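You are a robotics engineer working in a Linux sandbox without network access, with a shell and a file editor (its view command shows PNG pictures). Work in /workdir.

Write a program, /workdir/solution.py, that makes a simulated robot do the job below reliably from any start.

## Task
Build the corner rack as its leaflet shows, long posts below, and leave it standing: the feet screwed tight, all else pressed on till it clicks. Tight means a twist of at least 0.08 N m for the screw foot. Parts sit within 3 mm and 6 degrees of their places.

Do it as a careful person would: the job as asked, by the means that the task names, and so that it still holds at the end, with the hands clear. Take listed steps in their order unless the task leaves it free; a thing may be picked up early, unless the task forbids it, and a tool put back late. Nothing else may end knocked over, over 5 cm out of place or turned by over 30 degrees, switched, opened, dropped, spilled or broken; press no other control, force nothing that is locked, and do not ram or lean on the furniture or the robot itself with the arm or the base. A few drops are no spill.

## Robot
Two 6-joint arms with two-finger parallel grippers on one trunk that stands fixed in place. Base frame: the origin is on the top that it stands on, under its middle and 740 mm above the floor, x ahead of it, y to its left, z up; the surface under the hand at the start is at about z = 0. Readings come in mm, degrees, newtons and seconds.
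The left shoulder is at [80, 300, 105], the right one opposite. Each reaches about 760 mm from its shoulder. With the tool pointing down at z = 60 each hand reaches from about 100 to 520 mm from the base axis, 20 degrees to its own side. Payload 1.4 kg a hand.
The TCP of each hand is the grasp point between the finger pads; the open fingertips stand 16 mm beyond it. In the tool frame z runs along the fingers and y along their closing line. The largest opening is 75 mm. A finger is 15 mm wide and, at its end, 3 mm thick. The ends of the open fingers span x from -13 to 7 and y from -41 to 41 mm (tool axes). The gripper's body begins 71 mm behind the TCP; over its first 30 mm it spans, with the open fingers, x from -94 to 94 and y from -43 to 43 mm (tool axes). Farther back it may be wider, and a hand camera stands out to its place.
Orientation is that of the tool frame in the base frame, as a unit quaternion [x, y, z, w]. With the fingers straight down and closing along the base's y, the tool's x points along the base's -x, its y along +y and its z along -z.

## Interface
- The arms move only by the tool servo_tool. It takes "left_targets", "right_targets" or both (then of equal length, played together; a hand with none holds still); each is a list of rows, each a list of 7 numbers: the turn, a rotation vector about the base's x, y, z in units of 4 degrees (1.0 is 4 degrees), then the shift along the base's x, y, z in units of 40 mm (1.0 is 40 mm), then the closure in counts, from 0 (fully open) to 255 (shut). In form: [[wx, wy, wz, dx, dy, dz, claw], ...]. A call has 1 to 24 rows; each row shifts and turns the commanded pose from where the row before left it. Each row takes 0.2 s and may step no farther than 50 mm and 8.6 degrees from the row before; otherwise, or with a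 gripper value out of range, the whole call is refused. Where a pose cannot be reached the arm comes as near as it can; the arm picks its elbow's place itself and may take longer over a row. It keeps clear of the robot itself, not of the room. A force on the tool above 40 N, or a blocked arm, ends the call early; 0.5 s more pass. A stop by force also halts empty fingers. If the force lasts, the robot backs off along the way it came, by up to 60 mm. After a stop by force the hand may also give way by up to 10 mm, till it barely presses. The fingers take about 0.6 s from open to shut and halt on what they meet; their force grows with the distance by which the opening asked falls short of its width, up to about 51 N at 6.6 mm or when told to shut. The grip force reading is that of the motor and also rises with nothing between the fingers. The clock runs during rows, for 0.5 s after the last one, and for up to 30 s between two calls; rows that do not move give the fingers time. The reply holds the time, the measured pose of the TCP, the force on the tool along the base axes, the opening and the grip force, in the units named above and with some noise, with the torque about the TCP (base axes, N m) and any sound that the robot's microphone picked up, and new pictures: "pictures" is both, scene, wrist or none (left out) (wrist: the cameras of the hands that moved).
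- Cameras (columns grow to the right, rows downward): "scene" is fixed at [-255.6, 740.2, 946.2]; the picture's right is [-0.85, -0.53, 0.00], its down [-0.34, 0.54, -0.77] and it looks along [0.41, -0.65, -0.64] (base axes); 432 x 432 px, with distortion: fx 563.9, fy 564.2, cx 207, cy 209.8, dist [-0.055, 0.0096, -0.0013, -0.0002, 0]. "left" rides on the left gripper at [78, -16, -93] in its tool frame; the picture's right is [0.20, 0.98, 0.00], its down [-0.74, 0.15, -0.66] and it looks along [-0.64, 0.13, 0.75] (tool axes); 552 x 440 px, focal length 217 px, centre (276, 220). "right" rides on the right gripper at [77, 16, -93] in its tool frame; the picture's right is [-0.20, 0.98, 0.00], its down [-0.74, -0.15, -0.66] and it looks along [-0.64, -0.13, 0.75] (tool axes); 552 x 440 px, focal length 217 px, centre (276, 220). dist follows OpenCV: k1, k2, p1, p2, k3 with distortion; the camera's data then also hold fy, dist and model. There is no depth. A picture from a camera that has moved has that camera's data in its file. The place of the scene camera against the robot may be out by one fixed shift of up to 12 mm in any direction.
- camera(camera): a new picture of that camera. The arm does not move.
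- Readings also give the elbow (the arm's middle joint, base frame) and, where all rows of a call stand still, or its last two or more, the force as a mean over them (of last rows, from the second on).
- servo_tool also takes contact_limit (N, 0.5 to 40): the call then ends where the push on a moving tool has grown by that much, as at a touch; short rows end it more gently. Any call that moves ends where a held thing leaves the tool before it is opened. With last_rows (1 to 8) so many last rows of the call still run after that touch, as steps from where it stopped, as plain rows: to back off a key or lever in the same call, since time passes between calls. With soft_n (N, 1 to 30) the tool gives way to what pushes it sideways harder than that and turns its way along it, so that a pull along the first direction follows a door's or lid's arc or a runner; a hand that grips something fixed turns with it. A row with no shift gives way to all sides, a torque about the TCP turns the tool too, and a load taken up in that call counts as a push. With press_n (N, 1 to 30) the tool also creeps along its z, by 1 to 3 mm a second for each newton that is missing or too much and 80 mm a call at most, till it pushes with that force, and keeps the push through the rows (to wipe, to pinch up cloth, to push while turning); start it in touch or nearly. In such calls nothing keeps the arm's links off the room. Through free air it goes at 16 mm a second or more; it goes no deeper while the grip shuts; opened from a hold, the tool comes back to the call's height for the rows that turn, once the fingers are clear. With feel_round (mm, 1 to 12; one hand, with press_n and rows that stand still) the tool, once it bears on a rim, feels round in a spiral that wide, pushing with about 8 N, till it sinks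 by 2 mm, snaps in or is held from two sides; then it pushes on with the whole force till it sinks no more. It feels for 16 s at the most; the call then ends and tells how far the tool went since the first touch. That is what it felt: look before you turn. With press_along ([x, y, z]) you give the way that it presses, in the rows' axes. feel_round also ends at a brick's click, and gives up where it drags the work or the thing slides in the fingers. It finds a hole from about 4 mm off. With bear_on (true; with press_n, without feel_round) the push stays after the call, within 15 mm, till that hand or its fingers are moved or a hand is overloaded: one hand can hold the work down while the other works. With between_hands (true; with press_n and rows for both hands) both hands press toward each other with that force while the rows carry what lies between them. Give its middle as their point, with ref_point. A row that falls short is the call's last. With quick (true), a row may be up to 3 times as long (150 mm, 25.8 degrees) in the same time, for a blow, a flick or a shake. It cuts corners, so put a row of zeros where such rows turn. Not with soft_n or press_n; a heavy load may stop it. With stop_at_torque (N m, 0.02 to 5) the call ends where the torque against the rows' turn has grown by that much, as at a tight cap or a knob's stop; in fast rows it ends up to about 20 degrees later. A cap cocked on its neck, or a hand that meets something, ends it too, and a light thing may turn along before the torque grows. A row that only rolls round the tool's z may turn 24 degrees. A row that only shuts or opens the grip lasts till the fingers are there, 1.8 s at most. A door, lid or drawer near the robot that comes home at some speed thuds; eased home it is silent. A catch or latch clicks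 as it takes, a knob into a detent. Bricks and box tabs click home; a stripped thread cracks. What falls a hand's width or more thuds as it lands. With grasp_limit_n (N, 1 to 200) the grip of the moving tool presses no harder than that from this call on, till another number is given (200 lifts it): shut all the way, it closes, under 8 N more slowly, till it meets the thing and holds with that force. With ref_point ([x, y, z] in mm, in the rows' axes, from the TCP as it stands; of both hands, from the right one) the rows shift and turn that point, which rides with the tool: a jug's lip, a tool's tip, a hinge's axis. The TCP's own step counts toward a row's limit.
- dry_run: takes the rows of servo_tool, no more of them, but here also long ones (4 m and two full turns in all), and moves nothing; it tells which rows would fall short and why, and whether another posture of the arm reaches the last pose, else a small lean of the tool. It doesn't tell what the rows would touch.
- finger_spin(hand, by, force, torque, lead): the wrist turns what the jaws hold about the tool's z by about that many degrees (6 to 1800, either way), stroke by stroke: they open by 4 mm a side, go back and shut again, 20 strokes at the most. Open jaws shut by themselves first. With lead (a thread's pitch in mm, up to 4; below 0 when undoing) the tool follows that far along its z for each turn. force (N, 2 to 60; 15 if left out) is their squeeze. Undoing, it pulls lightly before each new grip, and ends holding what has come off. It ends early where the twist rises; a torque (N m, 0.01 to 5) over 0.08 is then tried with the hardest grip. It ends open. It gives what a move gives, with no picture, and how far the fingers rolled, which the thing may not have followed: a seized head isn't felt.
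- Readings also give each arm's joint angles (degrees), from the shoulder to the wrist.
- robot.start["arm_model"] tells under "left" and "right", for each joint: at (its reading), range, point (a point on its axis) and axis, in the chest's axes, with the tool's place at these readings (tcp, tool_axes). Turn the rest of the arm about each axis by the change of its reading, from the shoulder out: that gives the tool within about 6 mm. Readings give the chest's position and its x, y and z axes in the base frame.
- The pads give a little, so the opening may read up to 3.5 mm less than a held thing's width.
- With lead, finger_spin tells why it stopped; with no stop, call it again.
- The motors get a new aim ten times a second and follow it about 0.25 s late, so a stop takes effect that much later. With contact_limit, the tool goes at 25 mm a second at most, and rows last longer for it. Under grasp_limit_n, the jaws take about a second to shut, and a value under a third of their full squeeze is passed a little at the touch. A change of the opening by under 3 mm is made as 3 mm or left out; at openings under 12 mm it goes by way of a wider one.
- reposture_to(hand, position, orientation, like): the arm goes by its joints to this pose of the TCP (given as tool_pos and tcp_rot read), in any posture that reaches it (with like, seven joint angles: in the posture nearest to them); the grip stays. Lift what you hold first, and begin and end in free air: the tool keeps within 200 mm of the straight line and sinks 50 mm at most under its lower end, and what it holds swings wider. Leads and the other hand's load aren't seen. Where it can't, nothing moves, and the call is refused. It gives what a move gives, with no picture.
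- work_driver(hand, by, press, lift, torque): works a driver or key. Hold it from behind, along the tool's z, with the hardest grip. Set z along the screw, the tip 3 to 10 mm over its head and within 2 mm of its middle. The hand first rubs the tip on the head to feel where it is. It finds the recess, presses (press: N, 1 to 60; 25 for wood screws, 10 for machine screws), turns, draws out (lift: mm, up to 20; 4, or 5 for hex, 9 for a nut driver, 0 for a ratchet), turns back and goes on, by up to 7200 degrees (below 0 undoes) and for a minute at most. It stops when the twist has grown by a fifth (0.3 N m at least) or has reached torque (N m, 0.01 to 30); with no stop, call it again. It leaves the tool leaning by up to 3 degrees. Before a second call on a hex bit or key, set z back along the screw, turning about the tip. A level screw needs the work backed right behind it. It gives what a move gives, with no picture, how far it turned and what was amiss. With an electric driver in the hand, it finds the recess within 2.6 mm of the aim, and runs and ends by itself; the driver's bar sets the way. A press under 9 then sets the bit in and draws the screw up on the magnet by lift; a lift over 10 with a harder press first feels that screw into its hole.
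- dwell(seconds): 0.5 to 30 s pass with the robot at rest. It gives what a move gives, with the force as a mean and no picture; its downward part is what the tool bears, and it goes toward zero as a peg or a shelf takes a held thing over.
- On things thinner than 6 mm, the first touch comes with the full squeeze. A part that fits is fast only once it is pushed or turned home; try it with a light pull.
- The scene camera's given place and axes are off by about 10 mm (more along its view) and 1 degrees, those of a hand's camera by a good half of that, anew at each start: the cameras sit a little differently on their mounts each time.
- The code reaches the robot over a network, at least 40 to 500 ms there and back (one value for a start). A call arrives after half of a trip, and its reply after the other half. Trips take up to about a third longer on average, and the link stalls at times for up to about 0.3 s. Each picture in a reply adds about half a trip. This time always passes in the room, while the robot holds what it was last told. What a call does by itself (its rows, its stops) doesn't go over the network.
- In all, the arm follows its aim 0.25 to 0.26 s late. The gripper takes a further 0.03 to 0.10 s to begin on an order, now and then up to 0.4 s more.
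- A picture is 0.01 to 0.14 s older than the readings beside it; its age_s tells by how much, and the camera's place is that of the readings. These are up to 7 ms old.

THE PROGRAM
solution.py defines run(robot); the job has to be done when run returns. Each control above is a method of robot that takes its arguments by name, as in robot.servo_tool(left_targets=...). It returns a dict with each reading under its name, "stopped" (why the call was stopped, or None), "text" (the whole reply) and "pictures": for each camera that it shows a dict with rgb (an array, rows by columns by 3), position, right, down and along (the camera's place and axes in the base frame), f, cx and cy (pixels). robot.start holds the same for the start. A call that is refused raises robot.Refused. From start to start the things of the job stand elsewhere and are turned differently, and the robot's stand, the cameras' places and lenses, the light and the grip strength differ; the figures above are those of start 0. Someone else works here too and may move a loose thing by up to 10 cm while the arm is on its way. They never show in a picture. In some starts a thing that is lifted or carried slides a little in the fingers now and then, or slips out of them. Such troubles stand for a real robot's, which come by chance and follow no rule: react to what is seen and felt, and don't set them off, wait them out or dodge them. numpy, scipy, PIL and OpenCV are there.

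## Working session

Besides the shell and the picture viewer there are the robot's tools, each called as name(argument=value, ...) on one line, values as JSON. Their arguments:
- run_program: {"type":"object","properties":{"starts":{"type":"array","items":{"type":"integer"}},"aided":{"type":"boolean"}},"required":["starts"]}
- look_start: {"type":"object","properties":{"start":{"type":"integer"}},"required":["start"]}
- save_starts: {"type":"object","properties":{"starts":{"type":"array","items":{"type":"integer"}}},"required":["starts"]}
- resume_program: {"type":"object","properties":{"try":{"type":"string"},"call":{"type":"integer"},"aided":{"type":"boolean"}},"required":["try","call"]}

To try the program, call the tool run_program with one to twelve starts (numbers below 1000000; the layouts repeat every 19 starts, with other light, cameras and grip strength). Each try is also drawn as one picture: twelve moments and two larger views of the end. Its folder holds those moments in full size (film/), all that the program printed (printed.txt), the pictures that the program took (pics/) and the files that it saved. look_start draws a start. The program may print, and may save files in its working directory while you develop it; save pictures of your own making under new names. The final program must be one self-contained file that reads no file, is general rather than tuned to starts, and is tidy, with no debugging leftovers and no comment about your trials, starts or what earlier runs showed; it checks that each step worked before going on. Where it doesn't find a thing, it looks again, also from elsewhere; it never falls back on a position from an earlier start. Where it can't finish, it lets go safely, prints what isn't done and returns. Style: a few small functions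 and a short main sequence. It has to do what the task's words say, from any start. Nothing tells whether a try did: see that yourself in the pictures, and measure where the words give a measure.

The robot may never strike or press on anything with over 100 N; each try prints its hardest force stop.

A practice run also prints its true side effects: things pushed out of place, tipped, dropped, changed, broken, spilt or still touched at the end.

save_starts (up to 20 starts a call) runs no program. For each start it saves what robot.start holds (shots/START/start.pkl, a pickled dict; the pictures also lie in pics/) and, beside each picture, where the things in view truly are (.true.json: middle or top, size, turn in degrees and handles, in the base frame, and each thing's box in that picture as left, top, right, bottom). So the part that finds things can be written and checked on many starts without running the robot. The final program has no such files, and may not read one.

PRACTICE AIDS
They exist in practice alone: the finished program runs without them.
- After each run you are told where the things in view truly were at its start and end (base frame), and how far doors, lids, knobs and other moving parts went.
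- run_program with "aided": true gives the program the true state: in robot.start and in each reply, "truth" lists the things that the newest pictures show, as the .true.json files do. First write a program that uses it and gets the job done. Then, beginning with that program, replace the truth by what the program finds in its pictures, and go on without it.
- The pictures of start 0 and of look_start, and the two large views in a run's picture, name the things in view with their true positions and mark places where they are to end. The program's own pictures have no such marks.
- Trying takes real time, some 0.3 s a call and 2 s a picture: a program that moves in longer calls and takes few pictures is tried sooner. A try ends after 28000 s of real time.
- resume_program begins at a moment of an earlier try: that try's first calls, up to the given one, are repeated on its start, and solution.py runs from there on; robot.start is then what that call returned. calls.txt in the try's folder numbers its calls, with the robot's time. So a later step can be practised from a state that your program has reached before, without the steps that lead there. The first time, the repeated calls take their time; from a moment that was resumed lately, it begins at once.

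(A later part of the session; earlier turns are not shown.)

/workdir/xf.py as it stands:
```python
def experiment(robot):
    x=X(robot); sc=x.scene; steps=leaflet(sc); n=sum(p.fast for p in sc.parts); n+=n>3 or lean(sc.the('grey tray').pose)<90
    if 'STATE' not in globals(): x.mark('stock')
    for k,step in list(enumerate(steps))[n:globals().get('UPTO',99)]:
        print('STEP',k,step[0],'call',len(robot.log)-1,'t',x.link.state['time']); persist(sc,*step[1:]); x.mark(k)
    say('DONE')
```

```bash
cd /workdir; cat src/c_vision.py src/d_find.py
```

```text
# ---------------------------------------------------------------- pictures

FOCAL, CENTRE, SIZE = 217.0, np.array([275.5, 219.5]), np.array([552, 440])


def pixels(points):
    """Pixels of points given in the camera's frame."""
    return FOCAL * points[..., :2] / np.maximum(points[..., 2:], 1.0) + CENTRE


def sample(image, at):
    """An image's values at pixel positions."""
    if image.ndim == 3:
        return np.stack([sample(image[..., c], at) for c in range(image.shape[2])], -1)
    return map_coordinates(image, [at[..., 1], at[..., 0]], order=1, mode="nearest")


class View:
    """What a hand's camera sees at given joint readings."""

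    def __init__(self, arm, reading):
        self.arm, self.reading, self.opening = arm, reading, arm.opening
        self.locate()

    def locate(self):
        self.tool = self.arm.model.true_pose(self.reading)
        self.camera = self.tool @ self.arm.model.mount

    def project(self, points):
        return pixels(place(inv(self.camera), points))

    def on_level(self, at, z):
        """Where the rays through these pixels meet the level z."""
        rays = np.c_[(at - CENTRE) / FOCAL, np.ones(len(at))] @ self.camera[:3, :3].T
        return self.camera[:3, 3] + rays * ((z - self.camera[2, 3]) / np.minimum(rays[:, 2], -1e-3))[:, None]

    def sees(self, points, blockers=(), slack=1.5):
        """Which points are in the picture and hidden neither by the hand nor by a (shape, pose) blocker."""
        local = place(inv(self.camera), points)
        seen = (local[:, 2] > 20) & (np.abs(pixels(local) - CENTRE) < SIZE / 2 - 4).all(1)
        hand = [(FINGERS[s], self.tool @ shift(y=s * self.opening / 2)) for s in (1, -1)] + [(PALM, self.tool)]
        for shape, T in hand + list(blockers):
            seen[seen] = ~shape.hides(spot(inv(T), self.camera[:3, 3]), place(inv(T), points[seen]), slack)
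        return seen


class Shot(View):
    """A picture from a hand's camera."""

    def __init__(self, arm, rgb):
        super().__init__(arm, arm.reading)
        self.rgb, self.tones = rgb, np.log(cv2.GaussianBlur(rgb.astype("f4"), (0, 0), 0.5) + 12)


def sharp_edges(shot, shape, T, blockers):
    """The visible edge points of a shape (in its frame) and their normals in the picture."""
    edges = shape.edges[shot.sees(place(T, shape.edges[:, :3]), [(shape, T), *blockers])]
    along = unit(shot.project(place(T, edges[:, :3] + 0.1 * edges[:, 3:])) - shot.project(place(T, edges[:, :3])))
    return edges[:, :3], along[:, ::-1] * [-1, 1]


def outline(shot, shape, T, blockers):
    """The visible points of a shape's outline (in its frame) and their outward normals in the picture."""
    points, normals, view = [], [], inv(shot.camera) @ T
    for piece in shape.pieces:
        at = np.clip(pixels(place(view, piece)), -600, 1200)
        loop = cv2.convexHull(at.astype("f4"), returnPoints=False).ravel()
        loop = np.r_[loop, loop[0]]
        sides = np.diff(at[loop], axis=0)
        run = np.r_[0, np.cumsum(norm(sides))]
        stops = np.arange(1, run[-1], 2.0)
        points.append(np.stack([np.interp(stops, run, axis) for axis in piece[loop].T], 1))
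        normals.append(unit(sides[np.searchsorted(run, stops) - 1])[:, ::-1] * [1, -1])
    points, normals = np.vstack(points), np.vstack(normals)
    beyond = place(inv(view), 3 * (place(view, points) + np.c_[normals, np.zeros(len(points))]))
    seen = ~shape.hides(inv(view)[:3, 3], beyond) & shot.sees(place(T, points), blockers)
    return points[seen], normals[seen]


def strongest_step(shot, at, normals, span, tint):
    """For each pixel, the place along its normal where the tone changes most (or a tint ends), if there is one."""
    offsets = np.arange(-span - 0.5, span + 0.51, 0.25)
    tones = sample(shot.tones, at[:, None] + offsets[:, None] * normals[:, None])
    change, offsets = tones[:, :-4] - tones[:, 4:], offsets[2:-2]
    change = norm(change) if tint is None else change @ tint
    best, height = change.argmax(1), change.max(1)
    peak = np.clip(change - 0.7 * height[:, None], 0, None) * (np.abs(offsets - offsets[best, None]) < 1.3)
    found = (best > 0) & (best < len(offsets) - 1) & (height > 0.05)
    blur = 0.0 if tint is None else 0.35  # a dark or strongly coloured thing looks this much smaller
    return at + ((peak * offsets).sum(1) / (peak.sum(1) + 1e-9) + blur)[:, None] * normals, found


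def edge_equations(shot, shape, T, blockers, span, slip):
    """Rows of an edge point's miss, its normal and its derivatives by a nudge; and the number of points tried."""
    points, normals = (sharp_edges if shape.tint is None else outline)(shot, shape, T, blockers)
    points = place(T, points)
    at = shot.project(points)
    target, found = strongest_step(shot, at + slip, normals, span, shape.tint)
    slopes = np.stack([((shot.project(points + 0.01 * e) - at) * normals).sum(1) / 0.01 for e in np.eye(3)], 1)
    turns = np.radians(np.cross(points - spot(T, shape.middle), slopes))
    return np.c_[((target - at) * normals).sum(1), normals, turns, slopes][found], len(points)


class Fit:
    """A shape's pose, refined on its edges. `doubt`: degrees and mm by which the guess may be out, along `axes`.

    Each of several pictures may slip a little against the others, as the arm's place is not known exactly,
    and an outline may look a little too wide or too narrow.
    """

    def __init__(self, shape, guess, shots, doubt, blockers=(), spans=(4, 3, 2, 2, 1.5, 1.5), axes=np.eye(4)):
        axes, count = np.kron(np.eye(2), axes[:3, :3]), len(shots)
        prior = block_diag(axes / np.square(doubt) @ axes.T, 8 if shape.tint is not None else 1e9,
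                           np.eye(2 * count) * (4 if count > 1 else 1e9))
        self.pose, step = guess, np.zeros(7 + 2 * count)
        for span in spans:
            rows, tried = zip(*[edge_equations(shot, shape, self.pose, blockers, span, slip)
                                for shot, slip in zip(shots, step[7:].reshape(-1, 2))])
            slopes = np.c_[np.vstack(rows)[:, 3:], np.ones(sum(map(len, rows))), block_diag(*[r[:, 1:3] for r in rows])]
            misses, drift = np.vstack(rows)[:, 0], np.r_[gap(self.pose, guess, shape.middle), np.zeros(1 + 2 * count)]
            step[:6] = 0
            for _ in range(4):
                weighted = slopes.T / (1 + ((misses - slopes @ step) / (span / 4)) ** 2)
                step = np.linalg.solve(weighted @ slopes + prior, weighted @ misses - prior @ drift)
            self.pose = nudge(self.pose, step[:6], shape.middle)
        known = (weighted @ slopes)[:7, :7]
        self.certainty = known[:6, :6] - np.outer(known[6, :6], known[6, :6]) / (known[6, 6] + prior[6, 6])
        self.hits = int((np.abs(misses - slopes @ step) < 0.8).sum())
        self.quality = self.hits / max(sum(tried), 1)

    @property
    def weights(self):
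        """The matrix that turns a step away from this fit into misses of unit spread."""
        return inv(np.linalg.cholesky(inv(self.certainty + 1e-4 * np.eye(6)) + np.diag([0.15] * 3 + [0.4] * 3) ** 2))


# ---------------------------------------------------------------- finding trays

def round_spots(shot):
    """Centres of the small spots that are darker than their surroundings in some colour."""
    darker = (np.log(cv2.medianBlur(shot.rgb, 25).astype("f4") + 12) - shot.tones).max(2) > 0.22
    _, _, stats, centres = cv2.connectedComponentsWithStats(darker.astype("u1"), connectivity=4)
    w, h, area = stats[:, 2:].T
    return centres[(area > 5) & (area < 300) & (area > 0.5 * w * h) & (np.maximum(w, h) < 2.8 * np.minimum(w, h))]


def drain_matches(points):
    """Ways to lay a tray's drain holes on points of a level, best first, as (point, hole) index arrays."""
    holes, seen = DRAINS[:, 0] + 1j * DRAINS[:, 1], points[:, 0] + 1j * points[:, 1]
    a, b = np.nonzero(np.abs(np.abs(holes[:, None] - holes) - 20) < 4)
    i, j = np.nonzero(np.triu(np.abs(np.abs(seen[:, None] - seen) - 21) < 7))
    if len(i) < 8:
        return []
    picks = np.linspace(0, len(i) - 1, min(len(i), 60)).astype(int)
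    i, j = i[picks, None], j[picks, None]
    factor = (seen[j] - seen[i]) / (holes[b] - holes[a])
    laid = (seen[i][..., None] + factor[..., None] * (holes - holes[a, None])).reshape(-1, len(holes))
    distance, nearest = cKDTree(points[:, :2]).query(np.stack([laid.real, laid.imag], -1))
    close = distance < 3.5
    return [(nearest[k][close[k]], np.flatnonzero(close[k]))
            for k in np.argsort(-np.exp(-(distance / 3) ** 2).sum(1))[:150] if close[k].sum() >= 8]


def pose_from_drains(shot, spots, pairs, z):
    """The pose of a tray, seen from the side whose floor lies at z in its frame, and the spots that it explains."""
    holes, (used, matched) = DRAINS * [1, 1 if z else -1, 1] + z * UP, pairs
    lens = np.array([[FOCAL, 0, CENTRE[0]], [0, FOCAL, CENTRE[1]], [0, 0, 1]])
    for limit in (4, 2.5, 1.5):
        if len(used) < 8:
            return None, used
        _, w, p = cv2.solvePnP(holes[matched], spots[used], lens, None, flags=cv2.SOLVEPNP_SQPNP)
        T = pose(Rotation.from_rotvec(w.ravel()).as_matrix(), p.ravel())
        distance, nearest = cKDTree(spots).query(pixels(place(T, holes)))
        used, matched = nearest[distance < limit], np.flatnonzero(distance < limit)
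    return shot.camera @ T, used


def tray_name(shot, T):
    """A tray's name by the colour of its floor."""
    floor = place(T, np.vstack([arc(r, 1, np.linspace(-30, 30, 15)) for r in (46, 66, 86, 105)]))
    floor = floor[shot.sees(floor)]
    if len(floor) < 10:
        return None
    red, green, blue = np.median(sample(shot.tones, shot.project(floor)), axis=0) - shot.arm.table_tone
    return "pink" if red - 2 * green + blue > 0.22 else "grey" if green < 0.2 else "white"


def trays_in(shot, level=15):
    """The trays that a picture shows well, as a dict of name and fit."""
    spots, found = round_spots(shot), {}
    for _ in range(3):
        if len(spots) < 12:
            break
        options = [(*pose_from_drains(shot, spots, pairs, FLOOR_TOP), pairs)
                   for pairs in drain_matches(shot.on_level(spots, level))[:25]]
        if not options:
            break
        upright, used, pairs = max(options, key=lambda option: len(option[1]))
        if len(used) < 13:
            break
        name, inverted = tray_name(shot, upright), upright @ shift(z=FLOOR_TOP) @ turn(0, 180)
        shape = TOP_TRAY if name == "white" else TRAY
        fit = max((Fit(shape, T, [shot], [3] * 3 + [5] * 3) for T in (upright, inverted)), key=lambda f: f.hits)
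        if name and fit.quality > 0.55 and name not in found:
            found[name] = fit
        spots = np.delete(spots, used, axis=0)
    return found


# ---------------------------------------------------------------- finding the block and the small parts

RANDOM = np.random.default_rng(0)
VOXEL = 3.0
FLAT, STANDING, ANY_WAY = [0.2, 0.2, 4, 5, 5, 0.3], [4, 4, 4, 3, 3, 0.3], [6, 6, 6, 4, 4, 4]


def top_view(shots, xs, ys, z):
    """Tones against the table's on a level, as the median of the pictures that show each point."""
    points = np.stack(grid(xs, ys, [z]), 1)
    tones = np.ma.masked_all((len(shots), len(points), 3))
    for layer, shot in zip(tones, shots):
        seen = shot.sees(points)
        layer[seen] = sample(shot.tones, shot.project(points[seen])) - shot.arm.table_tone
    return np.ma.median(tones, axis=0).filled(0).reshape(len(xs), len(ys), 3)


def look_up(volume, low, points):
    """A voxel volume's values at points; zero outside it."""
    cells = np.rint((points - low) / VOXEL).astype(int)
    inside = ((cells >= 0) & (cells < volume.shape)).all(-1)
    return volume[tuple(np.moveaxis(cells * inside[..., None], -1, 0))] * inside


def climb(score, poses, freedom, keep=120):
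    """Improves the best of many poses by random steps. Returns them best first, with their scores."""
    poses = poses[np.argsort(-np.concatenate([score(chunk) for chunk in np.array_split(poses, 20)]))[:keep]]
    for size in np.geomspace(8, 1, 14):
        steps = RANDOM.normal(size=(16 * len(poses), 6)) * freedom * size
        steps[:len(poses)] = 0
        tried = np.tile(poses, (16, 1, 1))
        tried[:, :3, :3] = Rotation.from_rotvec(steps[:, :3], degrees=True).as_matrix() @ tried[:, :3, :3]
        tried[:, :3, 3] += steps[:, 3:]
        scores = score(tried).reshape(16, -1)
        poses = tried.reshape(16, -1, 4, 4)[scores.argmax(0), np.arange(len(poses))]
    order = np.argsort(-scores.max(0))
    return poses[order], scores.max(0)[order]


def find_block(shots):
    """The fit of the block: a rectangle that is browner than the table around it and dark at its holes."""
    low = np.array([40.0, -660, 0])
    tones = top_view(shots, np.arange(low[0], 660, VOXEL), np.arange(low[1], 100, VOXEL), BLOCK_TOP)[:, :, None]
    brown, dark = np.clip(tones @ [0.75, -1, 0], 0, 0.25), np.clip(gaussian_filter(tones @ BLACK, 1.5), 0.3, 1)
    inner, outer = [BLOCK.edges[:320:3, :3] * [1 + d / 142, 1 + d / 84, 0] for d in (-7, 9)]
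    holes = np.stack(grid(list(BLOCK_ROWS.values()), BLOCK_COLUMNS, [0]), 1)

    def score(poses):
        contrast = look_up(brown, low, place(poses, inner)) - look_up(brown, low, place(poses, outer))
        return contrast.mean(-1) + 0.3 * look_up(dark, low, place(poses, holes)).mean(-1)

    x, y, yaw = grid(np.arange(180, 520, 12), np.arange(-540, -100, 12), np.arange(0, 360, 6))
    best = climb(score, shift(x, y) @ turn(2, yaw), [0, 0, 0.4, 1, 1, 0])[0][0]
    return Fit(BLOCK, best, best_views(shots, BLOCK, best, (), 6), FLAT, spans=(6, 5, 4, 3, 2, 1.5))


def tinted(shot, tint):
    """The pixels of a part's colour, with its highlights filled in."""
    mask = (shot.tones - shot.arm.table_tone) @ tint > (0.22 if tint is BRASS else 0.6)
    return cv2.erode(cv2.dilate(mask.astype("u1"), np.ones((7, 7))), np.ones((5, 5)))


def silhouette(shot, shape, T):
    """The pixels that a shape covers, and a few more around."""
    mask = np.zeros(SIZE[::-1], "u1")
    for piece in shape.pieces:
        cv2.fillConvexPoly(mask, cv2.convexHull(np.clip(shot.project(place(T, piece)), -3000, 3000).astype("i4")), 1)
    return cv2.dilate(mask, np.ones((11, 11)))


def on_mask(shot, mask, points):
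    return look_up(mask.T, 0, shot.project(points) * VOXEL) > 0


class Cloud:
    """The voxels of a region that have a colour in the pictures that show them, known things left out."""

    def __init__(self, shots, tint, low, high, known):
        axes = [np.arange(a, b, VOXEL) for a, b in zip(low, high)]
        points, self.shots, self.low, self.size = np.stack(grid(*axes), 1), shots, np.array(low), list(map(len, axes))
        votes = np.array([on_mask(s, tinted(s, tint), points) for s in shots])
        self.likely = votes.sum(0) >= 2
        self.points, self.votes = points[self.likely], votes[:, self.likely]
        self.seen = np.array([s.sees(self.points, known) for s in shots])
        for shape, T in known:
            if shape.tint is tint:
                self.remove(shape, T)

    def remove(self, shape, T):
        self.seen &= ~np.array([on_mask(s, silhouette(s, shape, T), self.points) for s in self.shots])

    def search(self, shape):
        """Distinct poses at which a shape fills the cloud, best first."""
        share = np.clip(2 * (self.votes & self.seen).sum(0) / (self.seen.sum(0) + 1.0) - 0.7, 0, 1)
        if (share > 0.3).sum() < 10:
            return []
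        volume, count = np.zeros(self.size), 40000
        volume.ravel()[self.likely] = share
        core = shape.middle + RANDOM.uniform(-1, 1, (8000, 3)) * shape.half
        core, volume = core[shape.distance(core) < -1.5][:60], gaussian_filter(volume, 0.7)
        yaw, tilt = RANDOM.uniform(0, 360, (2, count))
        poses = shift(*RANDOM.choice(self.points[share > 0.3], count).T) @ turn(2, yaw) @ turn(1, tilt)
        poses, scores = climb(lambda T: look_up(volume, self.low, place(T, core - shape.middle)).mean(-1),
                              poses @ shift(*(shape.middle - RANDOM.choice(core, count)).T), [2, 2, 2, 0.6, 0.6, 0.6])
        found = []
        for T in poses[scores > 0.15] @ shift(*-shape.middle):
            if all(shape.distance(place(inv(other) @ T, core)).mean() > 1 for other in found):
                found.append(T)
        return found[:4]


def rested(shape, T):
    """A pose that nearly touches the table, brought down onto it."""
    lowest = place(T, shape.skin)[:, 2].min()
    return shift(z=-lowest * (lowest < 3.5)) @ T


def best_views(shots, shape, T, blockers, count):
    """The pictures that show the most of a part, and largest."""
    points = place(T, shape.skin[::len(shape.skin) // 30 + 1])
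    worth = [s.sees(points, blockers).mean() / norm(s.camera[:3, 3] - points.mean(0)) for s in shots]
    return [shots[k] for k in np.argsort(worth)[::-1][:count]]


def find_loose(shape, cloud, blockers):
    """The fit of the best match of a shape in a cloud, or None."""
    fits = []
    for T in cloud.search(shape):
        views, guesses, doubt = best_views(cloud.shots, shape, T, blockers, 4), [T], ANY_WAY
        if shape in (FOOT, FINIAL):
            ways = [np.eye(4), turn(0, 180), *turn(2, np.arange(0, 360, 30)) @ turn(1, 90)]
            guesses = [rested(shape, shift(*spot(T, shape.middle)) @ way @ shift(*-shape.middle)) for way in ways]
            doubt = [1, 1, 15, 4, 4, 3]
        fit = max((Fit(shape, guess, views, doubt, blockers, (4, 3, 2, 1.5)) for guess in guesses), key=lambda f: f.quality)
        fits.append(Fit(shape, fit.pose, views, doubt, blockers))
        if fits[-1].quality > 0.62:
            break
    return max((f for f in fits if f.quality > 0.42 and f.hits > 40), key=lambda f: f.quality, default=None)


def solid(corners):
    return Shape([corners], 500), np.eye(4)


TABLE = solid(box((-300, 900), (-900, 900), (-100, 0)))


def find_fixtures(shots, trays):
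    """The wall on the right, the leaflet, the ground of the kit beyond the trays and the robot's stand."""
    xs, ys = np.arange(80, 640, 2.0), np.arange(-660, 120, 2.0)
    pale = top_view(shots, xs, ys, 0) @ BRASS < -0.1
    table_edge = ys[(pale[xs < 200].mean(0) > 0.5) & (ys < -430)].max(initial=-660)
    foot = xs[(pale[:, np.abs(ys + 140) < 100].mean(1) > 0.7) & (xs > 520)].min(initial=620) - 3
    sheet = ys[(pale[np.abs(xs - foot - 12) < 6].mean(0) < 0.5) & (ys < -140)].max(initial=-660) - 4
    kit = max(place(T, TRAY.skin)[:, 1].max() for T in trays.values()) + 25
    return [solid(box((-300, 900), (-900, table_edge - 2), (0, 900))),
            solid(np.vstack([box((foot, 760), (sheet, 700), [0]), box((foot + 165, 760), (sheet, 700), [330])])),
            solid(box((130, 700), (kit, 700), (0, 60))), solid(barrel((55, 0), (55, 700))),
            *[solid(box((-40, 100), (y - 105, y + 105), (0, 20))) for y in (-300, 300)],
            *[solid(barrel((55, 0), (55, 150), centre=(60, y))) for y in (-300, 300)]]
```

```bash
cd /workdir; cat src/e_calib.py; cat off.py; cat ed.py; cat build.sh; cat st.py
```

```text
# ---------------------------------------------------------------- calibration

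SAG = np.array([0.0, 0.04, 0.0, 0.4, 0.9, 0.0])  # degrees by which each joint gives way to a N m
BASE_PITCH = -0.9
# Likely size of the joint offsets, of the camera's turn and shift on its mount, and of the base's turn and shift.
CALIBRATION_DOUBT = np.r_[0.4, 0.3, 0.5, 2.5, 1.5, 2.0, [0.5] * 3, [6.0] * 3, 0.2, 0.3, 0.05, [0.7] * 3]


def sag(q):
    """Degrees by which the joints yield to the arm's own weight."""
    *frames, tool = links((0, 0, 0), q)
    at = [T[..., :3, 3] for T in frames]
    weights = [((at[0] + at[1]) / 2, 13), ((at[1] + at[2]) / 2, 10), (at[3], 5), (spot(tool, (-44, 0, -120)), 10)]
    torques = np.zeros(np.shape(q))
    for j, (T, axis) in enumerate(zip(frames, (1, 1, 1, 0))):
        moment = sum(newtons * (centre - at[j]) / 1000 for centre, newtons in weights[j:])
        torques[..., j + 1] = (np.cross(moment, -UP) * T[..., :3, axis]).sum(-1)
    return torques * SAG


class Calibration:
    """Tells where a hand and its camera truly are from the joint readings, which hold at the home pose."""

    def __init__(self, base, home, given_mount, errors=np.zeros(18)):
        self.base, self.home, self.given_mount, self.errors = base, home, given_mount, errors
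        self.offsets, self.mount = errors[:6], nudge(given_mount, errors[6:12])
        self.frame = nudge(np.eye(4), errors[12:] + [0, BASE_PITCH, 0, 0, 0, 0], base)
        drift = links(base, home)[-1][:3, 3] - self.true_pose(home)[:3, 3]
        self.frame = shift(*(drift + errors[15:])) @ self.frame

    def with_errors(self, errors):
        return Calibration(self.base, self.home, self.given_mount, errors)

    def true_links(self, reading):
        return [self.frame @ T for T in links(self.base, reading + self.offsets + sag(reading))]

    def true_pose(self, reading):
        return self.true_links(reading)[-1]

    def reading_for(self, T):
        q = joints_for(self.base, inv(self.frame) @ T) - self.offsets
        return q - sag(q)

    def room(self, reading):
        """Degrees left to the nearest joint limit, by the readings and in truth."""
        return np.minimum(joint_room(reading), joint_room(reading + self.offsets) + 1)


def table_tone(shots):
    """The table's colour as one camera shows it."""
    table = np.stack(grid(np.arange(100, 540, 10), np.arange(-420, 250, 10), [0]), 1)
    return np.median(np.vstack([sample(s.tones, s.project(table[s.sees(table)])) for s in shots]), axis=0)


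def fingertip_pixels(shots):
    """The ends of the open fingers: the top corners of what stays dark while the hand moves."""
    steady = np.percentile([s.tones[..., 0] for s in shots], 75, axis=0) - shots[0].arm.table_tone[0]
    dark = cv2.resize(steady.astype("f4"), None, fx=4, fy=4) < -0.7
    _, labels, stats, _ = cv2.connectedComponentsWithStats(dark.astype("u1"))
    rows, columns = np.nonzero(labels == 1 + stats[1:, 4].argmax())
    tips = []
    for _ in range(2):
        end = (rows < rows.min() + 10) & (np.abs(columns - columns[rows.argmin()]) < 80)
        tips.append([columns[end].mean(), rows.min()])
        other = np.abs(columns - tips[-1][0]) > 330
        rows, columns = rows[other], columns[other]
    return (np.array(sorted(tips)) + 0.5) / 4 - 0.5


def laid_flat(T, shape):
    """The nearest pose in which a tray lies on the table, either way up."""
    x, y, _ = spot(T, shape.middle)
    return shift(x, y, TRAY_HEIGHT / 2) @ turn(2, heading(T[:3, 0])) @ turn(0, 180 * (lean(T) > 90)) @ shift(*-shape.middle)


class Sighting:
    """A tray's pose in one camera's frame, with the weights that its fit deserves."""

    def __init__(self, name, shot, fit):
        self.name, self.arm, self.reading = name, shot.arm, shot.reading
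        self.seen, self.flat, self.weights = inv(shot.camera) @ fit.pose, laid_flat(fit.pose, TRAY), fit.weights


def calibrate(arms, sightings, fingertips):
    """Fits the arms' errors so that all sightings of each tray agree. Returns the trays' poses."""
    trays = {}
    for name in {s.name for s in sightings}:
        poses = np.array([s.flat for s in sightings if s.name == name])
        trays[name] = min(poses, key=lambda T: norm(gap(poses, T, TRAY.middle)).sum())
    sightings = [s for s in sightings if norm(gap(s.flat, trays[s.name], TRAY.middle)) < 70]
    own = [[s for s in sightings if s.arm is arm] for arm in arms]
    if min(map(len, own)) < 5:
        raise Trouble("too few views of the trays to calibrate the arms")

    def unpack(x):
        models = [arm.model.with_errors(e * CALIBRATION_DOUBT) for arm, e in zip(arms, x[:36].reshape(2, 18))]
        return models, {name: nudge(T, np.r_[0, 0, step, 0], TRAY.middle)
                        for (name, T), step in zip(trays.items(), x[36:].reshape(-1, 3))}

    def misses(x):
        models, poses = unpack(x)
        out = []
        for model, views, tips in zip(models, own, fingertips):
            seen = model.true_pose(np.array([s.reading for s in views])) @ model.mount @ [s.seen for s in views]
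            errors = gap(seen, np.array([poses[s.name] for s in views]), TRAY.middle)
            errors = np.einsum("nij,nj->ni", [s.weights for s in views], errors)
            out.append((errors / (1 + norm(errors)[:, None] ** 2 / 25) ** 0.25).ravel())
            out.append((pixels(place(inv(model.mount), [FINGERTIP * [1, -1, 1], FINGERTIP])) - tips).ravel() / 0.5)
        return np.concatenate([x[:36], *out])

    models, poses = unpack(least_squares(misses, np.zeros(36 + 3 * len(trays)), ftol=1e-5).x)
    for arm, model in zip(arms, models):
        arm.model = model
    return poses
"""offline helpers: rebuild arms/shots from a logged run"""
import os,pickle,time,numpy as np,cv2
from lib import *
from lg import *
np.set_printoptions(precision=1,suppress=True,linewidth=200)
class FR:
    def __init__(s,L): s.start=L[0]
def shots_of(L,upto=None,link=None,arms=None):
    if link is None:
        link=Link(FR(L)); arms=link.arms
    out=[]
    for k,r in enumerate(L[:upto]):
        if 'left_tool_pos' in r: link.state=r
        if k:
            for a in arms:
                p=(r.get('pictures') or {}).get(a.name)
                if p is not None:
                    s=Shot(a,p['rgb']); s.k=k; s.truth=r.get('truth'); out.append(s)
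    return link,arms,out
def truth_of(L,upto=None):
    T={}
    for r in L[:upto]:
        for t in r.get('truth') or []:
            T.setdefault((t['name'],tuple(t['centre'])),t)
    return list(T.values())
def setup(run,start,n=29):
    L=ld(run,start); link,arms,shots=shots_of(L)
    S=[[s for s in shots if s.arm is a][:len(SURVEY[a.name])] if run>9 else [s for s in shots if s.arm is a] for a in arms]
    for a,ss in zip(arms,S): a.table_tone=table_tone(ss)
    f=f'cache/{run}_{start}.pkl'
    if not os.path.exists(f):
        sightings=[Sighting(n,s,f) for ss in S for s in ss for n,f in trays_in(s).items()]
        trays=calibrate(arms,sightings,[fingertip_pixels(ss) for ss in S])
        pickle.dump(([a.model.errors for a in arms],trays),open(f,'wb'))
    errs,trays=pickle.load(open(f,'rb'))
    for a,e in zip(arms,errs): a.model=a.model.with_errors(e)
    for s in shots: s.locate()
    return L,arms,S,shots,trays
def draw(shot,items,sc=2,crop=None,flip=True):
    im=cv2.resize(shot.rgb,None,fx=sc,fy=sc,interpolation=cv2.INTER_CUBIC)
    for pts,col in items:
        for p in (np.asarray(pts).reshape(-1,2)+.5)*sc-.5:
            if 0<=p[0]<im.shape[1]-1 and 0<=p[1]<im.shape[0]-1: im[int(round(p[1])),int(round(p[0]))]=col
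    if crop is not None:
        c,h=crop; im=np.pad(im,((h*sc,h*sc),(h*sc,h*sc),(0,0))); x,y=(np.clip(c,0,[551,439])*sc).astype(int); im=im[y:y+2*h*sc,x:x+2*h*sc]
    return im[::-1,::-1] if flip else im
SETS=(0,2,4,6,8,11,12,14,16,17)
def true_block(tr):
    f=np.array([t['centre'] for t in tr if 'foot' in t['name']]); yaw=[t['yaw'] for t in tr if 'foot' in t['name']][0]+90
    return shift(*f.mean(0)[:2])@turn(2,yaw)@shift(105)
def offline_scene(st,run=9):
    L,arms,S,shots,trays=setup(run,st); sc=Scene(arms); sc.fixtures=find_fixtures(S[0]+S[1],trays); link=arms[0].link
    link.state=dict(link.state)
    for a in arms: put(a,polar(a,*PARKED))
    return sc,arms,trays,S,L
def put(a,q):
    T=links(a.base,q)[-1]; a.link.state[a.name+'_tool_pos']=T[:3,3]; a.link.state[a.name+'_tcp_rot']=Rotation.from_matrix(T[:3,:3]).as_quat(); a.aim=q
def from_state(run,start,tag):
    import lib
    L=ld(run,start); link=Link(FR(L)); link.state=dict(link.state)
    st=pickle.load(open(f'runs/{run:03d}_start{start}/state_{tag}.pkl','rb'))
    src=open('dev.py').read(); ns=dict(vars(lib)); exec(src[src.index('def restore'):],ns)
    sc=ns['restore'](link,st)
    for a in link.arms: put(a,a.aim)
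    return sc,link.arms,L
def stock(start):
    import lib
    link=Link(FR([pickle.load(open(f'shots/{start}/start.pkl','rb'))])); link.state=dict(link.state)
    st=pickle.load(open(f'cache/stock_{start}.pkl','rb'))
    src=open('dev.py').read(); ns=dict(vars(lib)); exec(src[src.index('def restore'):],ns)
    sc=ns['restore'](link,st)
    for a in link.arms: put(a,polar(a,*PARKED))
    return sc,*link.arms
def stocked(): return sorted(int(f[6:-4]) for f in os.listdir('cache') if f.startswith('stock_'))
def sub(f,a,b,n=1):
    f=f if '.' in f else [__import__('glob').glob('src/%s*.py'%f)][0][0]
    s=open(f).read(); assert a in s,(f,a); open(f,'w').write(s.replace(a,b,n))
def redef(f,name,text):
    """replace top-level def/class name by text"""
    import re,glob
    f=glob.glob('src/%s*.py'%f)[0]; s=open(f).read()
    m=re.search(r'^(@.*\n)*(def|class) %s\b'%name,s,re.M); assert m,name
    e=re.search(r'\n\n\n(?=\S)',s[m.end():]); end=m.end()+e.start()+1 if e else len(s)
    new=s[:m.start()]+text.strip('\n')+'\n'+s[end:] if text.strip() else s[:m.start()].rstrip('\n')+'\n'+s[end:]
    open(f,'w').write(new)
#!/bin/sh
# usage: build.sh [extra dev files...]  -> solution.py ; always also writes lib.py (for offline tests)
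cd /workdir && cat src/*.py > lib.py && cat src/*.py "$@" > solution.py
# usage: st.py runs/NNN_startS tag  -> state.py (embedded state for resume_program)
import sys,base64
open('state.py','w').write("import base64\nSTATE=_pk.loads(base64.b64decode(%r))\n"%base64.b64encode(open(f'{sys.argv[1]}/state_{sys.argv[2]}.pkl','rb').read()))
```

```bash
cd /workdir; ./build.sh dev.py stocks.py xf.py; ls -la solution.py; python3 -c "import solution"
```

```text
-rw-r--r-- 1 agent agent 361115 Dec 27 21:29 solution.py
```

run_program(starts=[0,7,10,12], aided=true)

```text
start 0: the program ran to its end; ended at 784 s after 328 calls; force stops 0; side effects: rk low is still touched; picture: runs/030_start0/film.png
truly, at the start (base frame, mm): grey corner tray middle [407.0, -135.0, 15.0], turned 70.0 degrees; screw foot middle [270.0, -304.0, 23.0], turned -90.0 degrees; screw foot middle [270.0, -360.0, 23.0], turned -90.0 degrees; screw foot middle [270.0, -416.0, 23.0], turned -90.0 degrees; long post middle [438.0, -304.0, 59.0], turned -90.0 degrees; long post middle [438.0, -360.0, 59.0], turned -90.0 degrees; long post middle [438.0, -416.0, 59.0], turned -90.0 degrees; pink corner tray middle [267.0, 128.0, 15.0], turned -95.0 degrees; short post middle [382.0, -304.0, 43.0], turned -90.0 degrees; short post middle [382.0, -360.0, 43.0], turned -90.0 degrees; short post middle [382.0, -416.0, 43.0], turned -90.0 degrees; white corner tray middle [461.0, 124.0, 15.0], turned -92.0 degrees; post finial middle [545.0, -390.0, 11.0], turned 137.0 degrees; post finial middle [199.0, -200.0, 11.0], turned -10.0 degrees; post finial middle [218.0, -394.0, 11.0], turned -96.0 degrees; guard rail middle [451.0, -480.0, 4.0], turned 177.0 degrees
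truly, at the end (base frame, mm): grey corner tray middle [295.0, -149.0, 15.0], turned 1.0 degrees; screw foot middle [204.0, -123.0, 32.0], turned -128.0 degrees; screw foot middle [296.0, -212.0, 32.0], turned -114.0 degrees; screw foot middle [385.0, -120.0, 32.0], turned 40.0 degrees; long post middle [438.0, -304.0, 59.0], turned -90.0 degrees; long post middle [438.0, -360.0, 59.0], turned -90.0 degrees; long post middle [438.0, -416.0, 59.0], turned -90.0 degrees; pink corner tray middle [267.0, 128.0, 15.0], turned -95.0 degrees; short post middle [382.0, -304.0, 43.0], turned -90.0 degrees; short post middle [382.0, -360.0, 43.0], turned -90.0 degrees; short post middle [382.0, -416.0, 43.0], turned -90.0 degrees; white corner tray middle [461.0, 124.0, 15.0], turned -92.0 degrees; post finial middle [199.0, -200.0, 11.0], turned -10.0 degrees; post finial middle [218.0, -394.0, 11.0], turned -96.0 degrees; guard rail middle [451.0, -480.0, 4.0], turned 177.0 degrees; corner rack leaflet middle [644.0, -145.0, 133.0], turned -90.0 degrees
stock 2; 0 89; 1 233; EXC Stopped('right hand out of reach, approached as far as the arm can') ['persist', 'persist', 'free_hands', 'glide', 'follow']
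calls 329 real 413

start 7: the program ran to its end; ended at 553 s after 289 calls; force stops 1, the hardest at 40 N; side effects: none; picture: runs/030_start7/film.png
truly, at the start (base frame, mm): grey corner tray middle [341.0, -205.0, 15.0], turned 89.0 degrees; screw foot middle [275.0, -367.0, 23.0], turned -96.0 degrees; screw foot middle [269.0, -423.0, 23.0], turned -96.0 degrees; screw foot middle [263.0, -478.0, 23.0], turned -96.0 degrees; long post middle [442.0, -385.0, 59.0], turned -96.0 degrees; long post middle [436.0, -441.0, 59.0], turned -96.0 degrees; long post middle [430.0, -496.0, 59.0], turned -96.0 degrees; pink corner tray middle [207.0, 41.0, 15.0], turned 34.0 degrees; short post middle [387.0, -379.0, 43.0], turned -96.0 degrees; short post middle [381.0, -435.0, 43.0], turned -96.0 degrees; short post middle [374.0, -490.0, 43.0], turned -96.0 degrees; white corner tray middle [456.0, 66.0, 15.0], turned -85.0 degrees; post finial middle [182.0, -249.0, 11.0], turned -162.0 degrees; post finial middle [493.0, -125.0, 11.0], turned -136.0 degrees; post finial middle [503.0, -239.0, 11.0], turned 156.0 degrees; guard rail middle [487.0, -447.0, 30.0], turned -96.0 degrees
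truly, at the end (base frame, mm): grey corner tray middle [273.0, -153.0, 15.0], turned 1.0 degrees; screw foot middle [182.0, -126.0, 32.0], turned -148.0 degrees; screw foot middle [363.0, -124.0, 32.0], turned 70.0 degrees; screw foot middle [262.0, -477.0, 23.0], turned -97.0 degrees; long post middle [442.0, -385.0, 59.0], turned -96.0 degrees; long post middle [436.0, -441.0, 59.0], turned -96.0 degrees; long post middle [430.0, -496.0, 59.0], turned -96.0 degrees; pink corner tray middle [207.0, 41.0, 15.0], turned 34.0 degrees; short post middle [387.0, -379.0, 43.0], turned -96.0 degrees; short post middle [380.0, -435.0, 43.0], turned -96.0 degrees; short post middle [374.0, -490.0, 43.0], turned -96.0 degrees; white corner tray middle [456.0, 66.0, 15.0], turned -85.0 degrees; post finial middle [493.0, -125.0, 11.0], turned -136.0 degrees; post finial middle [503.0, -239.0, 11.0], turned 156.0 degrees; guard rail middle [487.0, -447.0, 30.0], turned -96.0 degrees; drawer knob middle [380.0, 270.0, 20.0], turned -90.0 degrees
stock 2; 0 91; 1 203; EXC IndexError('index 237 is out of bounds for axis 0 with size 1') ['persist', 'take_stock', 'look_over']
calls 290 real 315

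start 10: the program ran to its end; ended at 1320 s after 697 calls; force stops 0; side effects: none; picture: runs/030_start10/film.png
truly, at the start (base frame, mm): grey corner tray middle [349.0, -62.0, 15.0], turned 90.0 degrees; screw foot middle [248.0, -257.0, 23.0], turned -91.0 degrees; screw foot middle [247.0, -313.0, 23.0], turned -91.0 degrees; screw foot middle [246.0, -369.0, 23.0], turned -91.0 degrees; long post middle [421.0, -261.0, 59.0], turned -88.0 degrees; long post middle [415.0, -315.0, 59.0], turned -91.0 degrees; long post middle [414.0, -371.0, 59.0], turned -91.0 degrees; pink corner tray middle [260.0, 170.0, 15.0], turned -92.0 degrees; short post middle [360.0, -258.0, 43.0], turned -91.0 degrees; short post middle [359.0, -314.0, 43.0], turned -91.0 degrees; short post middle [358.0, -370.0, 43.0], turned -91.0 degrees; white corner tray middle [465.0, 159.0, 15.0], turned -89.0 degrees; post finial middle [226.0, -206.0, 11.0], turned -4.0 degrees; post finial middle [491.0, -125.0, 11.0], turned 89.0 degrees; post finial middle [362.0, -206.0, 11.0], turned 24.0 degrees; guard rail middle [466.0, -316.0, 30.0], turned -91.0 degrees
truly, at the end (base frame, mm): grey corner tray middle [326.0, -62.0, 31.0], turned -41.0 degrees; screw foot middle [239.0, -23.0, 14.0], turned 95.0 degrees; screw foot middle [376.0, -143.0, 14.0], turned -115.0 degrees; screw foot middle [367.0, -15.0, 14.0], turned 11.0 degrees; long post middle [367.0, -15.0, 86.0], turned -20.0 degrees; long post middle [376.0, -143.0, 86.0], turned -56.0 degrees; long post middle [239.0, -23.0, 86.0], turned -25.0 degrees; pink corner tray middle [261.0, 169.0, 15.0], turned -91.0 degrees; short post middle [360.0, -258.0, 43.0], turned -91.0 degrees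; short post middle [359.0, -314.0, 43.0], turned -91.0 degrees; short post middle [358.0, -370.0, 43.0], turned -91.0 degrees; white corner tray middle [465.0, 159.0, 15.0], turned -89.0 degrees; post finial middle [190.0, 5.0, 11.0], turned 28.0 degrees; post finial middle [491.0, -125.0, 11.0], turned 89.0 degrees; post finial middle [157.0, -50.0, 10.0], turned 161.0 degrees; guard rail middle [466.0, -316.0, 30.0], turned -91.0 degrees
stock 2; 0 79; 1 195; 2 337; 3 439; 4 497; 5 545; 6 590; EXC IndexError('index 332 is out of bounds for axis 0 with size 1') ['persist', 'take_stock', 'look_over']
calls 698 real 748

start 12: the program ran to its end; ended at 297 s after 141 calls; force stops 0; side effects: none; picture: runs/030_start12/film.png
truly, at the start (base frame, mm): grey corner tray middle [373.0, -61.0, 15.0], turned 90.0 degrees; screw foot middle [268.0, -243.0, 23.0], turned -85.0 degrees; screw foot middle [272.0, -299.0, 23.0], turned -85.0 degrees; screw foot middle [277.0, -354.0, 23.0], turned -85.0 degrees; long post middle [435.0, -229.0, 59.0], turned -85.0 degrees; long post middle [440.0, -284.0, 59.0], turned -85.0 degrees; long post middle [445.0, -340.0, 59.0], turned -85.0 degrees; pink corner tray middle [177.0, 118.0, 15.0], turned -72.0 degrees; short post middle [379.0, -233.0, 43.0], turned -85.0 degrees; short post middle [384.0, -289.0, 43.0], turned -85.0 degrees; short post middle [389.0, -345.0, 43.0], turned -85.0 degrees; white corner tray middle [469.0, 160.0, 15.0], turned -90.0 degrees; post finial middle [192.0, -171.0, 11.0], turned -29.0 degrees; post finial middle [380.0, -418.0, 11.0], turned -139.0 degrees; post finial middle [186.0, -73.0, 11.0], turned -64.0 degrees; guard rail middle [274.0, -110.0,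 4.0], turned -90.0 degrees
truly, at the end (base frame, mm): grey corner tray middle [396.0, -51.0, 15.0], turned -123.0 degrees; screw foot middle [469.0, 10.0, 32.0], turned 95.0 degrees; screw foot middle [272.0, -299.0, 23.0], turned -85.0 degrees; screw foot middle [277.0, -354.0, 23.0], turned -85.0 degrees; long post middle [435.0, -229.0, 59.0], turned -85.0 degrees; long post middle [440.0, -284.0, 59.0], turned -85.0 degrees; long post middle [445.0, -340.0, 59.0], turned -85.0 degrees; pink corner tray middle [177.0, 118.0, 15.0], turned -72.0 degrees; short post middle [379.0, -233.0, 43.0], turned -85.0 degrees; short post middle [384.0, -289.0, 43.0], turned -85.0 degrees; short post middle [389.0, -345.0, 43.0], turned -85.0 degrees; white corner tray middle [469.0, 160.0, 15.0], turned -90.0 degrees; post finial middle [192.0, -171.0, 11.0], turned -29.0 degrees; post finial middle [380.0, -418.0, 11.0], turned -139.0 degrees; post finial middle [186.0, -73.0, 11.0], turned -64.0 degrees; guard rail middle [273.0, -109.0, 4.0], turned -88.0 degrees
stock 2; 0 104; EXC IndexError('index 403 is out of bounds for axis 0 with size 1') ['persist', 'take_stock', 'look_over']
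calls 142 real 175
```

```bash
cd /workdir; for s in 0 7; do echo "=== $s"; grep -v 'measure grey tray q0.[6-9]' runs/030_start$s/log.txt | cut -c1-230 | tail -n 70; done
```

```text
=== 0
  File "solution.py", line 911, in follow
    raise Stopped(stopped)
<run_path>.Stopped: right hand out of reach, approached as far as the arm can
   # 324 {'right hand out of reach, approached as far as the arm can': 'row 1 (row 1: the arm would meet the other arm; short by 9.0 mm and 0.'}
right hand out of reach, approached as far as the arm can; trying again
Traceback (most recent call last):
  File "solution.py", line 2030, in persist
    free_hands(scene)
    ~~~~~~~~~~^^^^^^^
  File "solution.py", line 2011, in free_hands
    arm.glide(arm.pose @ shift(z=-BACK / 2))
    ~~~~~~~~~^^^^^^^^^^^^^^^^^^^^^^^^^^^^^^^
  File "solution.py", line 924, in glide
    self.follow(self.model.reading_for(np.array([nudge(start, step * (k + 1) / count) for k in range(count)])) + self.lead)
    ~~~~~~~~~~~^^^^^^^^^^^^^^^^^^^^^^^^^^^^^^^^^^^^^^^^^^^^^^^^^^^^^^^^^^^^^^^^^^^^^^^^^^^^^^^^^^^^^^^^^^^^^^^^^^^^^^^^^^^^
  File "solution.py", line 911, in follow
    raise Stopped(stopped)
<run_path>.Stopped: right hand out of reach, approached as far as the arm can
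   # 326 {'right hand out of reach, approached as far as the arm can': 'row 2 (row 2: the arm would meet the other arm; short by 8.0 mm and 0.'}
right hand out of reach, approached as far as the arm can; trying again
Traceback (most recent call last):
  File "solution.py", line 2030, in persist
    free_hands(scene)
    ~~~~~~~~~~^^^^^^^
  File "solution.py", line 2011, in free_hands
    arm.glide(arm.pose @ shift(z=-BACK / 2))
    ~~~~~~~~~^^^^^^^^^^^^^^^^^^^^^^^^^^^^^^^
  File "solution.py", line 924, in glide
    self.follow(self.model.reading_for(np.array([nudge(start, step * (k + 1) / count) for k in range(count)])) + self.lead)
    ~~~~~~~~~~~^^^^^^^^^^^^^^^^^^^^^^^^^^^^^^^^^^^^^^^^^^^^^^^^^^^^^^^^^^^^^^^^^^^^^^^^^^^^^^^^^^^^^^^^^^^^^^^^^^^^^^^^^^^^
  File "solution.py", line 911, in follow
    raise Stopped(stopped)
<run_path>.Stopped: right hand out of reach, approached as far as the arm can
   # 328 {'right hand out of reach, approached as far as the arm can': 'row 1 (row 1: the arm would meet the other arm; short by 8.0 mm and 0.'}
right hand out of reach, approached as far as the arm can; trying again
Traceback (most recent call last):
  File "solution.py", line 2030, in persist
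    free_hands(scene)
    ~~~~~~~~~~^^^^^^^
  File "solution.py", line 2011, in free_hands
    arm.glide(arm.pose @ shift(z=-BACK / 2))
    ~~~~~~~~~^^^^^^^^^^^^^^^^^^^^^^^^^^^^^^^
  File "solution.py", line 924, in glide
    self.follow(self.model.reading_for(np.array([nudge(start, step * (k + 1) / count) for k in range(count)])) + self.lead)
    ~~~~~~~~~~~^^^^^^^^^^^^^^^^^^^^^^^^^^^^^^^^^^^^^^^^^^^^^^^^^^^^^^^^^^^^^^^^^^^^^^^^^^^^^^^^^^^^^^^^^^^^^^^^^^^^^^^^^^^^
  File "solution.py", line 911, in follow
    raise Stopped(stopped)
<run_path>.Stopped: right hand out of reach, approached as far as the arm can
Traceback (most recent call last):
  File "solution.py", line 2087, in run
    try: experiment(robot)
         ~~~~~~~~~~^^^^^^^
  File "solution.py", line 2128, in experiment
    print('STEP',k,step[0],'call',len(robot.log)-1,'t',x.link.state['time']); persist(sc,*step[1:]); x.mark(k)
                                                                              ~~~~~~~^^^^^^^^^^^^^^
  File "solution.py", line 2040, in persist
    raise trouble
  File "solution.py", line 2030, in persist
    free_hands(scene)
    ~~~~~~~~~~^^^^^^^
  File "solution.py", line 2011, in free_hands
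    arm.glide(arm.pose @ shift(z=-BACK / 2))
    ~~~~~~~~~^^^^^^^^^^^^^^^^^^^^^^^^^^^^^^^
  File "solution.py", line 924, in glide
    self.follow(self.model.reading_for(np.array([nudge(start, step * (k + 1) / count) for k in range(count)])) + self.lead)
    ~~~~~~~~~~~^^^^^^^^^^^^^^^^^^^^^^^^^^^^^^^^^^^^^^^^^^^^^^^^^^^^^^^^^^^^^^^^^^^^^^^^^^^^^^^^^^^^^^^^^^^^^^^^^^^^^^^^^^^^
  File "solution.py", line 911, in follow
    raise Stopped(stopped)
<run_path>.Stopped: right hand out of reach, approached as far as the arm can

=== 7
MARK stock call 2
STEP 0 foot call 2 t 4.0
   measure foot q0.83 h53 [ 0.7  0.   0.4 -0.4 -1.1 -0.1]
   gripped foot at 26.0 of 27.2 [-0.   0.1 -0.2 -0.1 -0.3  0.1]
   together foot [(0, 'r', 0.64, 39), (0, 'l', 0.6, 55), (1, 'r', 0.94, 219), (1, 'l', 0.9, 395)]
       [ 1.4  1.9  0.  -1.2 -0.   0.1 -0.1 -0.1 -0.1 -0.5  1.3 -0.5  0.8  0.3  0.2 -0.4 -0.5 -4.2] 6.8
      down 8.0 [-0.2 -0.8 -0.2  1.3 -1.4 11.1] [-0.4, -0.6, 0.5]
       2160 0.17 1.74 [-1.  -2.5 -1.5]
       2175 0.29 2.58 [-0.9 -1.7 -1.5]
MARK 0 call 91
STEP 1 foot call 91 t 185.0
   relocate grey tray right [ 341.3 -205.7   15. ] [ 273.1 -120.2   15. ] [5.4 5.5 5.4 5.4 5.5]
   gripped grey tray at 26.4 of 27.2 [ 0.3 -0.2  0.   0.3  0.4  1. ]
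      down -4.0 [-0.2  0.2 -0.2 -1.1  0.2  0.5] [-0.8, -1.6, 1.1]
   measure foot q0.73 h47 [ 0.3 -0.1  0.2 -0.8 -1.  -0. ]
   gripped foot at 26.0 of 27.2 [ 0.   0.1  0.1 -0.3 -0.2  0.1]
   together foot [(0, 'r', 0.63, 34), (0, 'l', 0.63, 56), (1, 'r', 0.95, 228), (1, 'l', 0.8, 141)]
       [-0.6 -0.6  0.  -0.6  0.  -0.2 -0.4 -0.   0.1  1.2  1.1 -0.8  0.9  0.8 -0.1 -2.8  0.7 -4.2] 4.4
      down 6.0 [-0.1  0.2 -0.2  0.4 -0.9 10.6] [-0.2, 0.7, 4.2]
       2160 0.17 1.33 [ 0.6 -1.1 -0.6]
       2175 0.25 2.16 [-0.1 -1.5 -1.1]
MARK 1 call 203
STEP 2 foot call 203 t 414.3
   relocate grey tray right [ 274.6 -121.    15. ] [ 270.  -151.2   15. ] [7.9 7.9 7.9 7.9 9.2 7.8 7.8 7.6 7.8 7.7]
   gripped grey tray at 26.4 of 27.2 [ 0.1 -0.1  0.  -0.3 -0.2  0.2]
      down -2.0 [ 0.  -0.1  0.   1.5  1.2  1.9] [1.2, 1.0, 1.4]
   measure foot q0.73 h47 [-0.2 -0.3 -0.6 -1.4 -1.1 -0. ]
   gripped foot at 26.0 of 27.2 [ 0.2 -0.1  0.1  0.2  0.3  0.9]
   together foot [(0, 'r', 0.58, 36), (0, 'l', 0.75, 47), (1, 'r', 0.9, 205), (1, 'l', 0.88, 182)]
       [ 0.1  1.9  0.  -1.5 -0.  -1.3  0.   0.3  0.1 -0.1  1.5 -0.7  0.3  0.8 -0.2 -0.4  1.2 -4. ] 5.8
   # 263 {'stopped': 'stopped in row 3 (left hand): the force on the tool passed its limit a'}
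stopped in row 3 (left hand): the force on the tool passed its limit at 40 N (the readings are from after the stop); the commanded pose is now the measured one; trying again
Traceback (most recent call last):
  File "solution.py", line 1715, in screw_foot
    foot = start_foot(scene, tray, seat, rolls, hold)
  File "solution.py", line 1694, in start_foot
    touch_down(arm, tray.pose @ seat @ inv(foot.offset), foot.offset[:3, 3])
    ~~~~~~~~~~^^^^^^^^^^^^^^^^^^^^^^^^^^^^^^^^^^^^^^^^^^^^^^^^^^^^^^^^^^^^^^
  File "solution.py", line 1395, in touch_down
    arm.follow([arm.model.reading_for(shift(z=height) @ tool) + lead], 2)
    ~~~~~~~~~~^^^^^^^^^^^^^^^^^^^^^^^^^^^^^^^^^^^^^^^^^^^^^^^^^^^^^^^^^^^
  File "solution.py", line 911, in follow
    raise Stopped(stopped)
<run_path>.Stopped: stopped in row 3 (left hand): the force on the tool passed its limit at 40 N (the readings are from after the stop); the commanded pose is now the measured one
   measure foot q0.79 h50 [ 1.6 -1.6  0.   1.4  0.6 -1.4]
      down 6.0 [-0.1 -0.1 -0.4  0.7 -0.2  9.8] [0.3, 0.6, 1.3]
   measure foot q0.79 h49 [-0.4 -0.5  0.4 -0.1  2.3 -0. ]
Traceback (most recent call last):
  File "solution.py", line 2087, in run
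    try: experiment(robot)
         ~~~~~~~~~~^^^^^^^
  File "solution.py", line 2128, in experiment
    print('STEP',k,step[0],'call',len(robot.log)-1,'t',x.link.state['time']); persist(sc,*step[1:]); x.mark(k)
                                                                              ~~~~~~~^^^^^^^^^^^^^^
  File "solution.py", line 2032, in persist
    take_stock(scene, suspects[0].middle)
    ~~~~~~~~~~^^^^^^^^^^^^^^^^^^^^^^^^^^^
  File "solution.py", line 1543, in take_stock
    shots, block = look_over(scene, [], near), scene.the("block")
                   ~~~~~~~~~^^^^^^^^^^^^^^^^^
  File "solution.py", line 1492, in look_over
    patch = patches[np.argmax(patches.sum(1) / (100 + norm(poor - near)) ** 2)]
            ~~~~~~~^^^^^^^^^^^^^^^^^^^^^^^^^^^^^^^^^^^^^^^^^^^^^^^^^^^^^^^^^^^^
IndexError: index 237 is out of bounds for axis 0 with size 1
```

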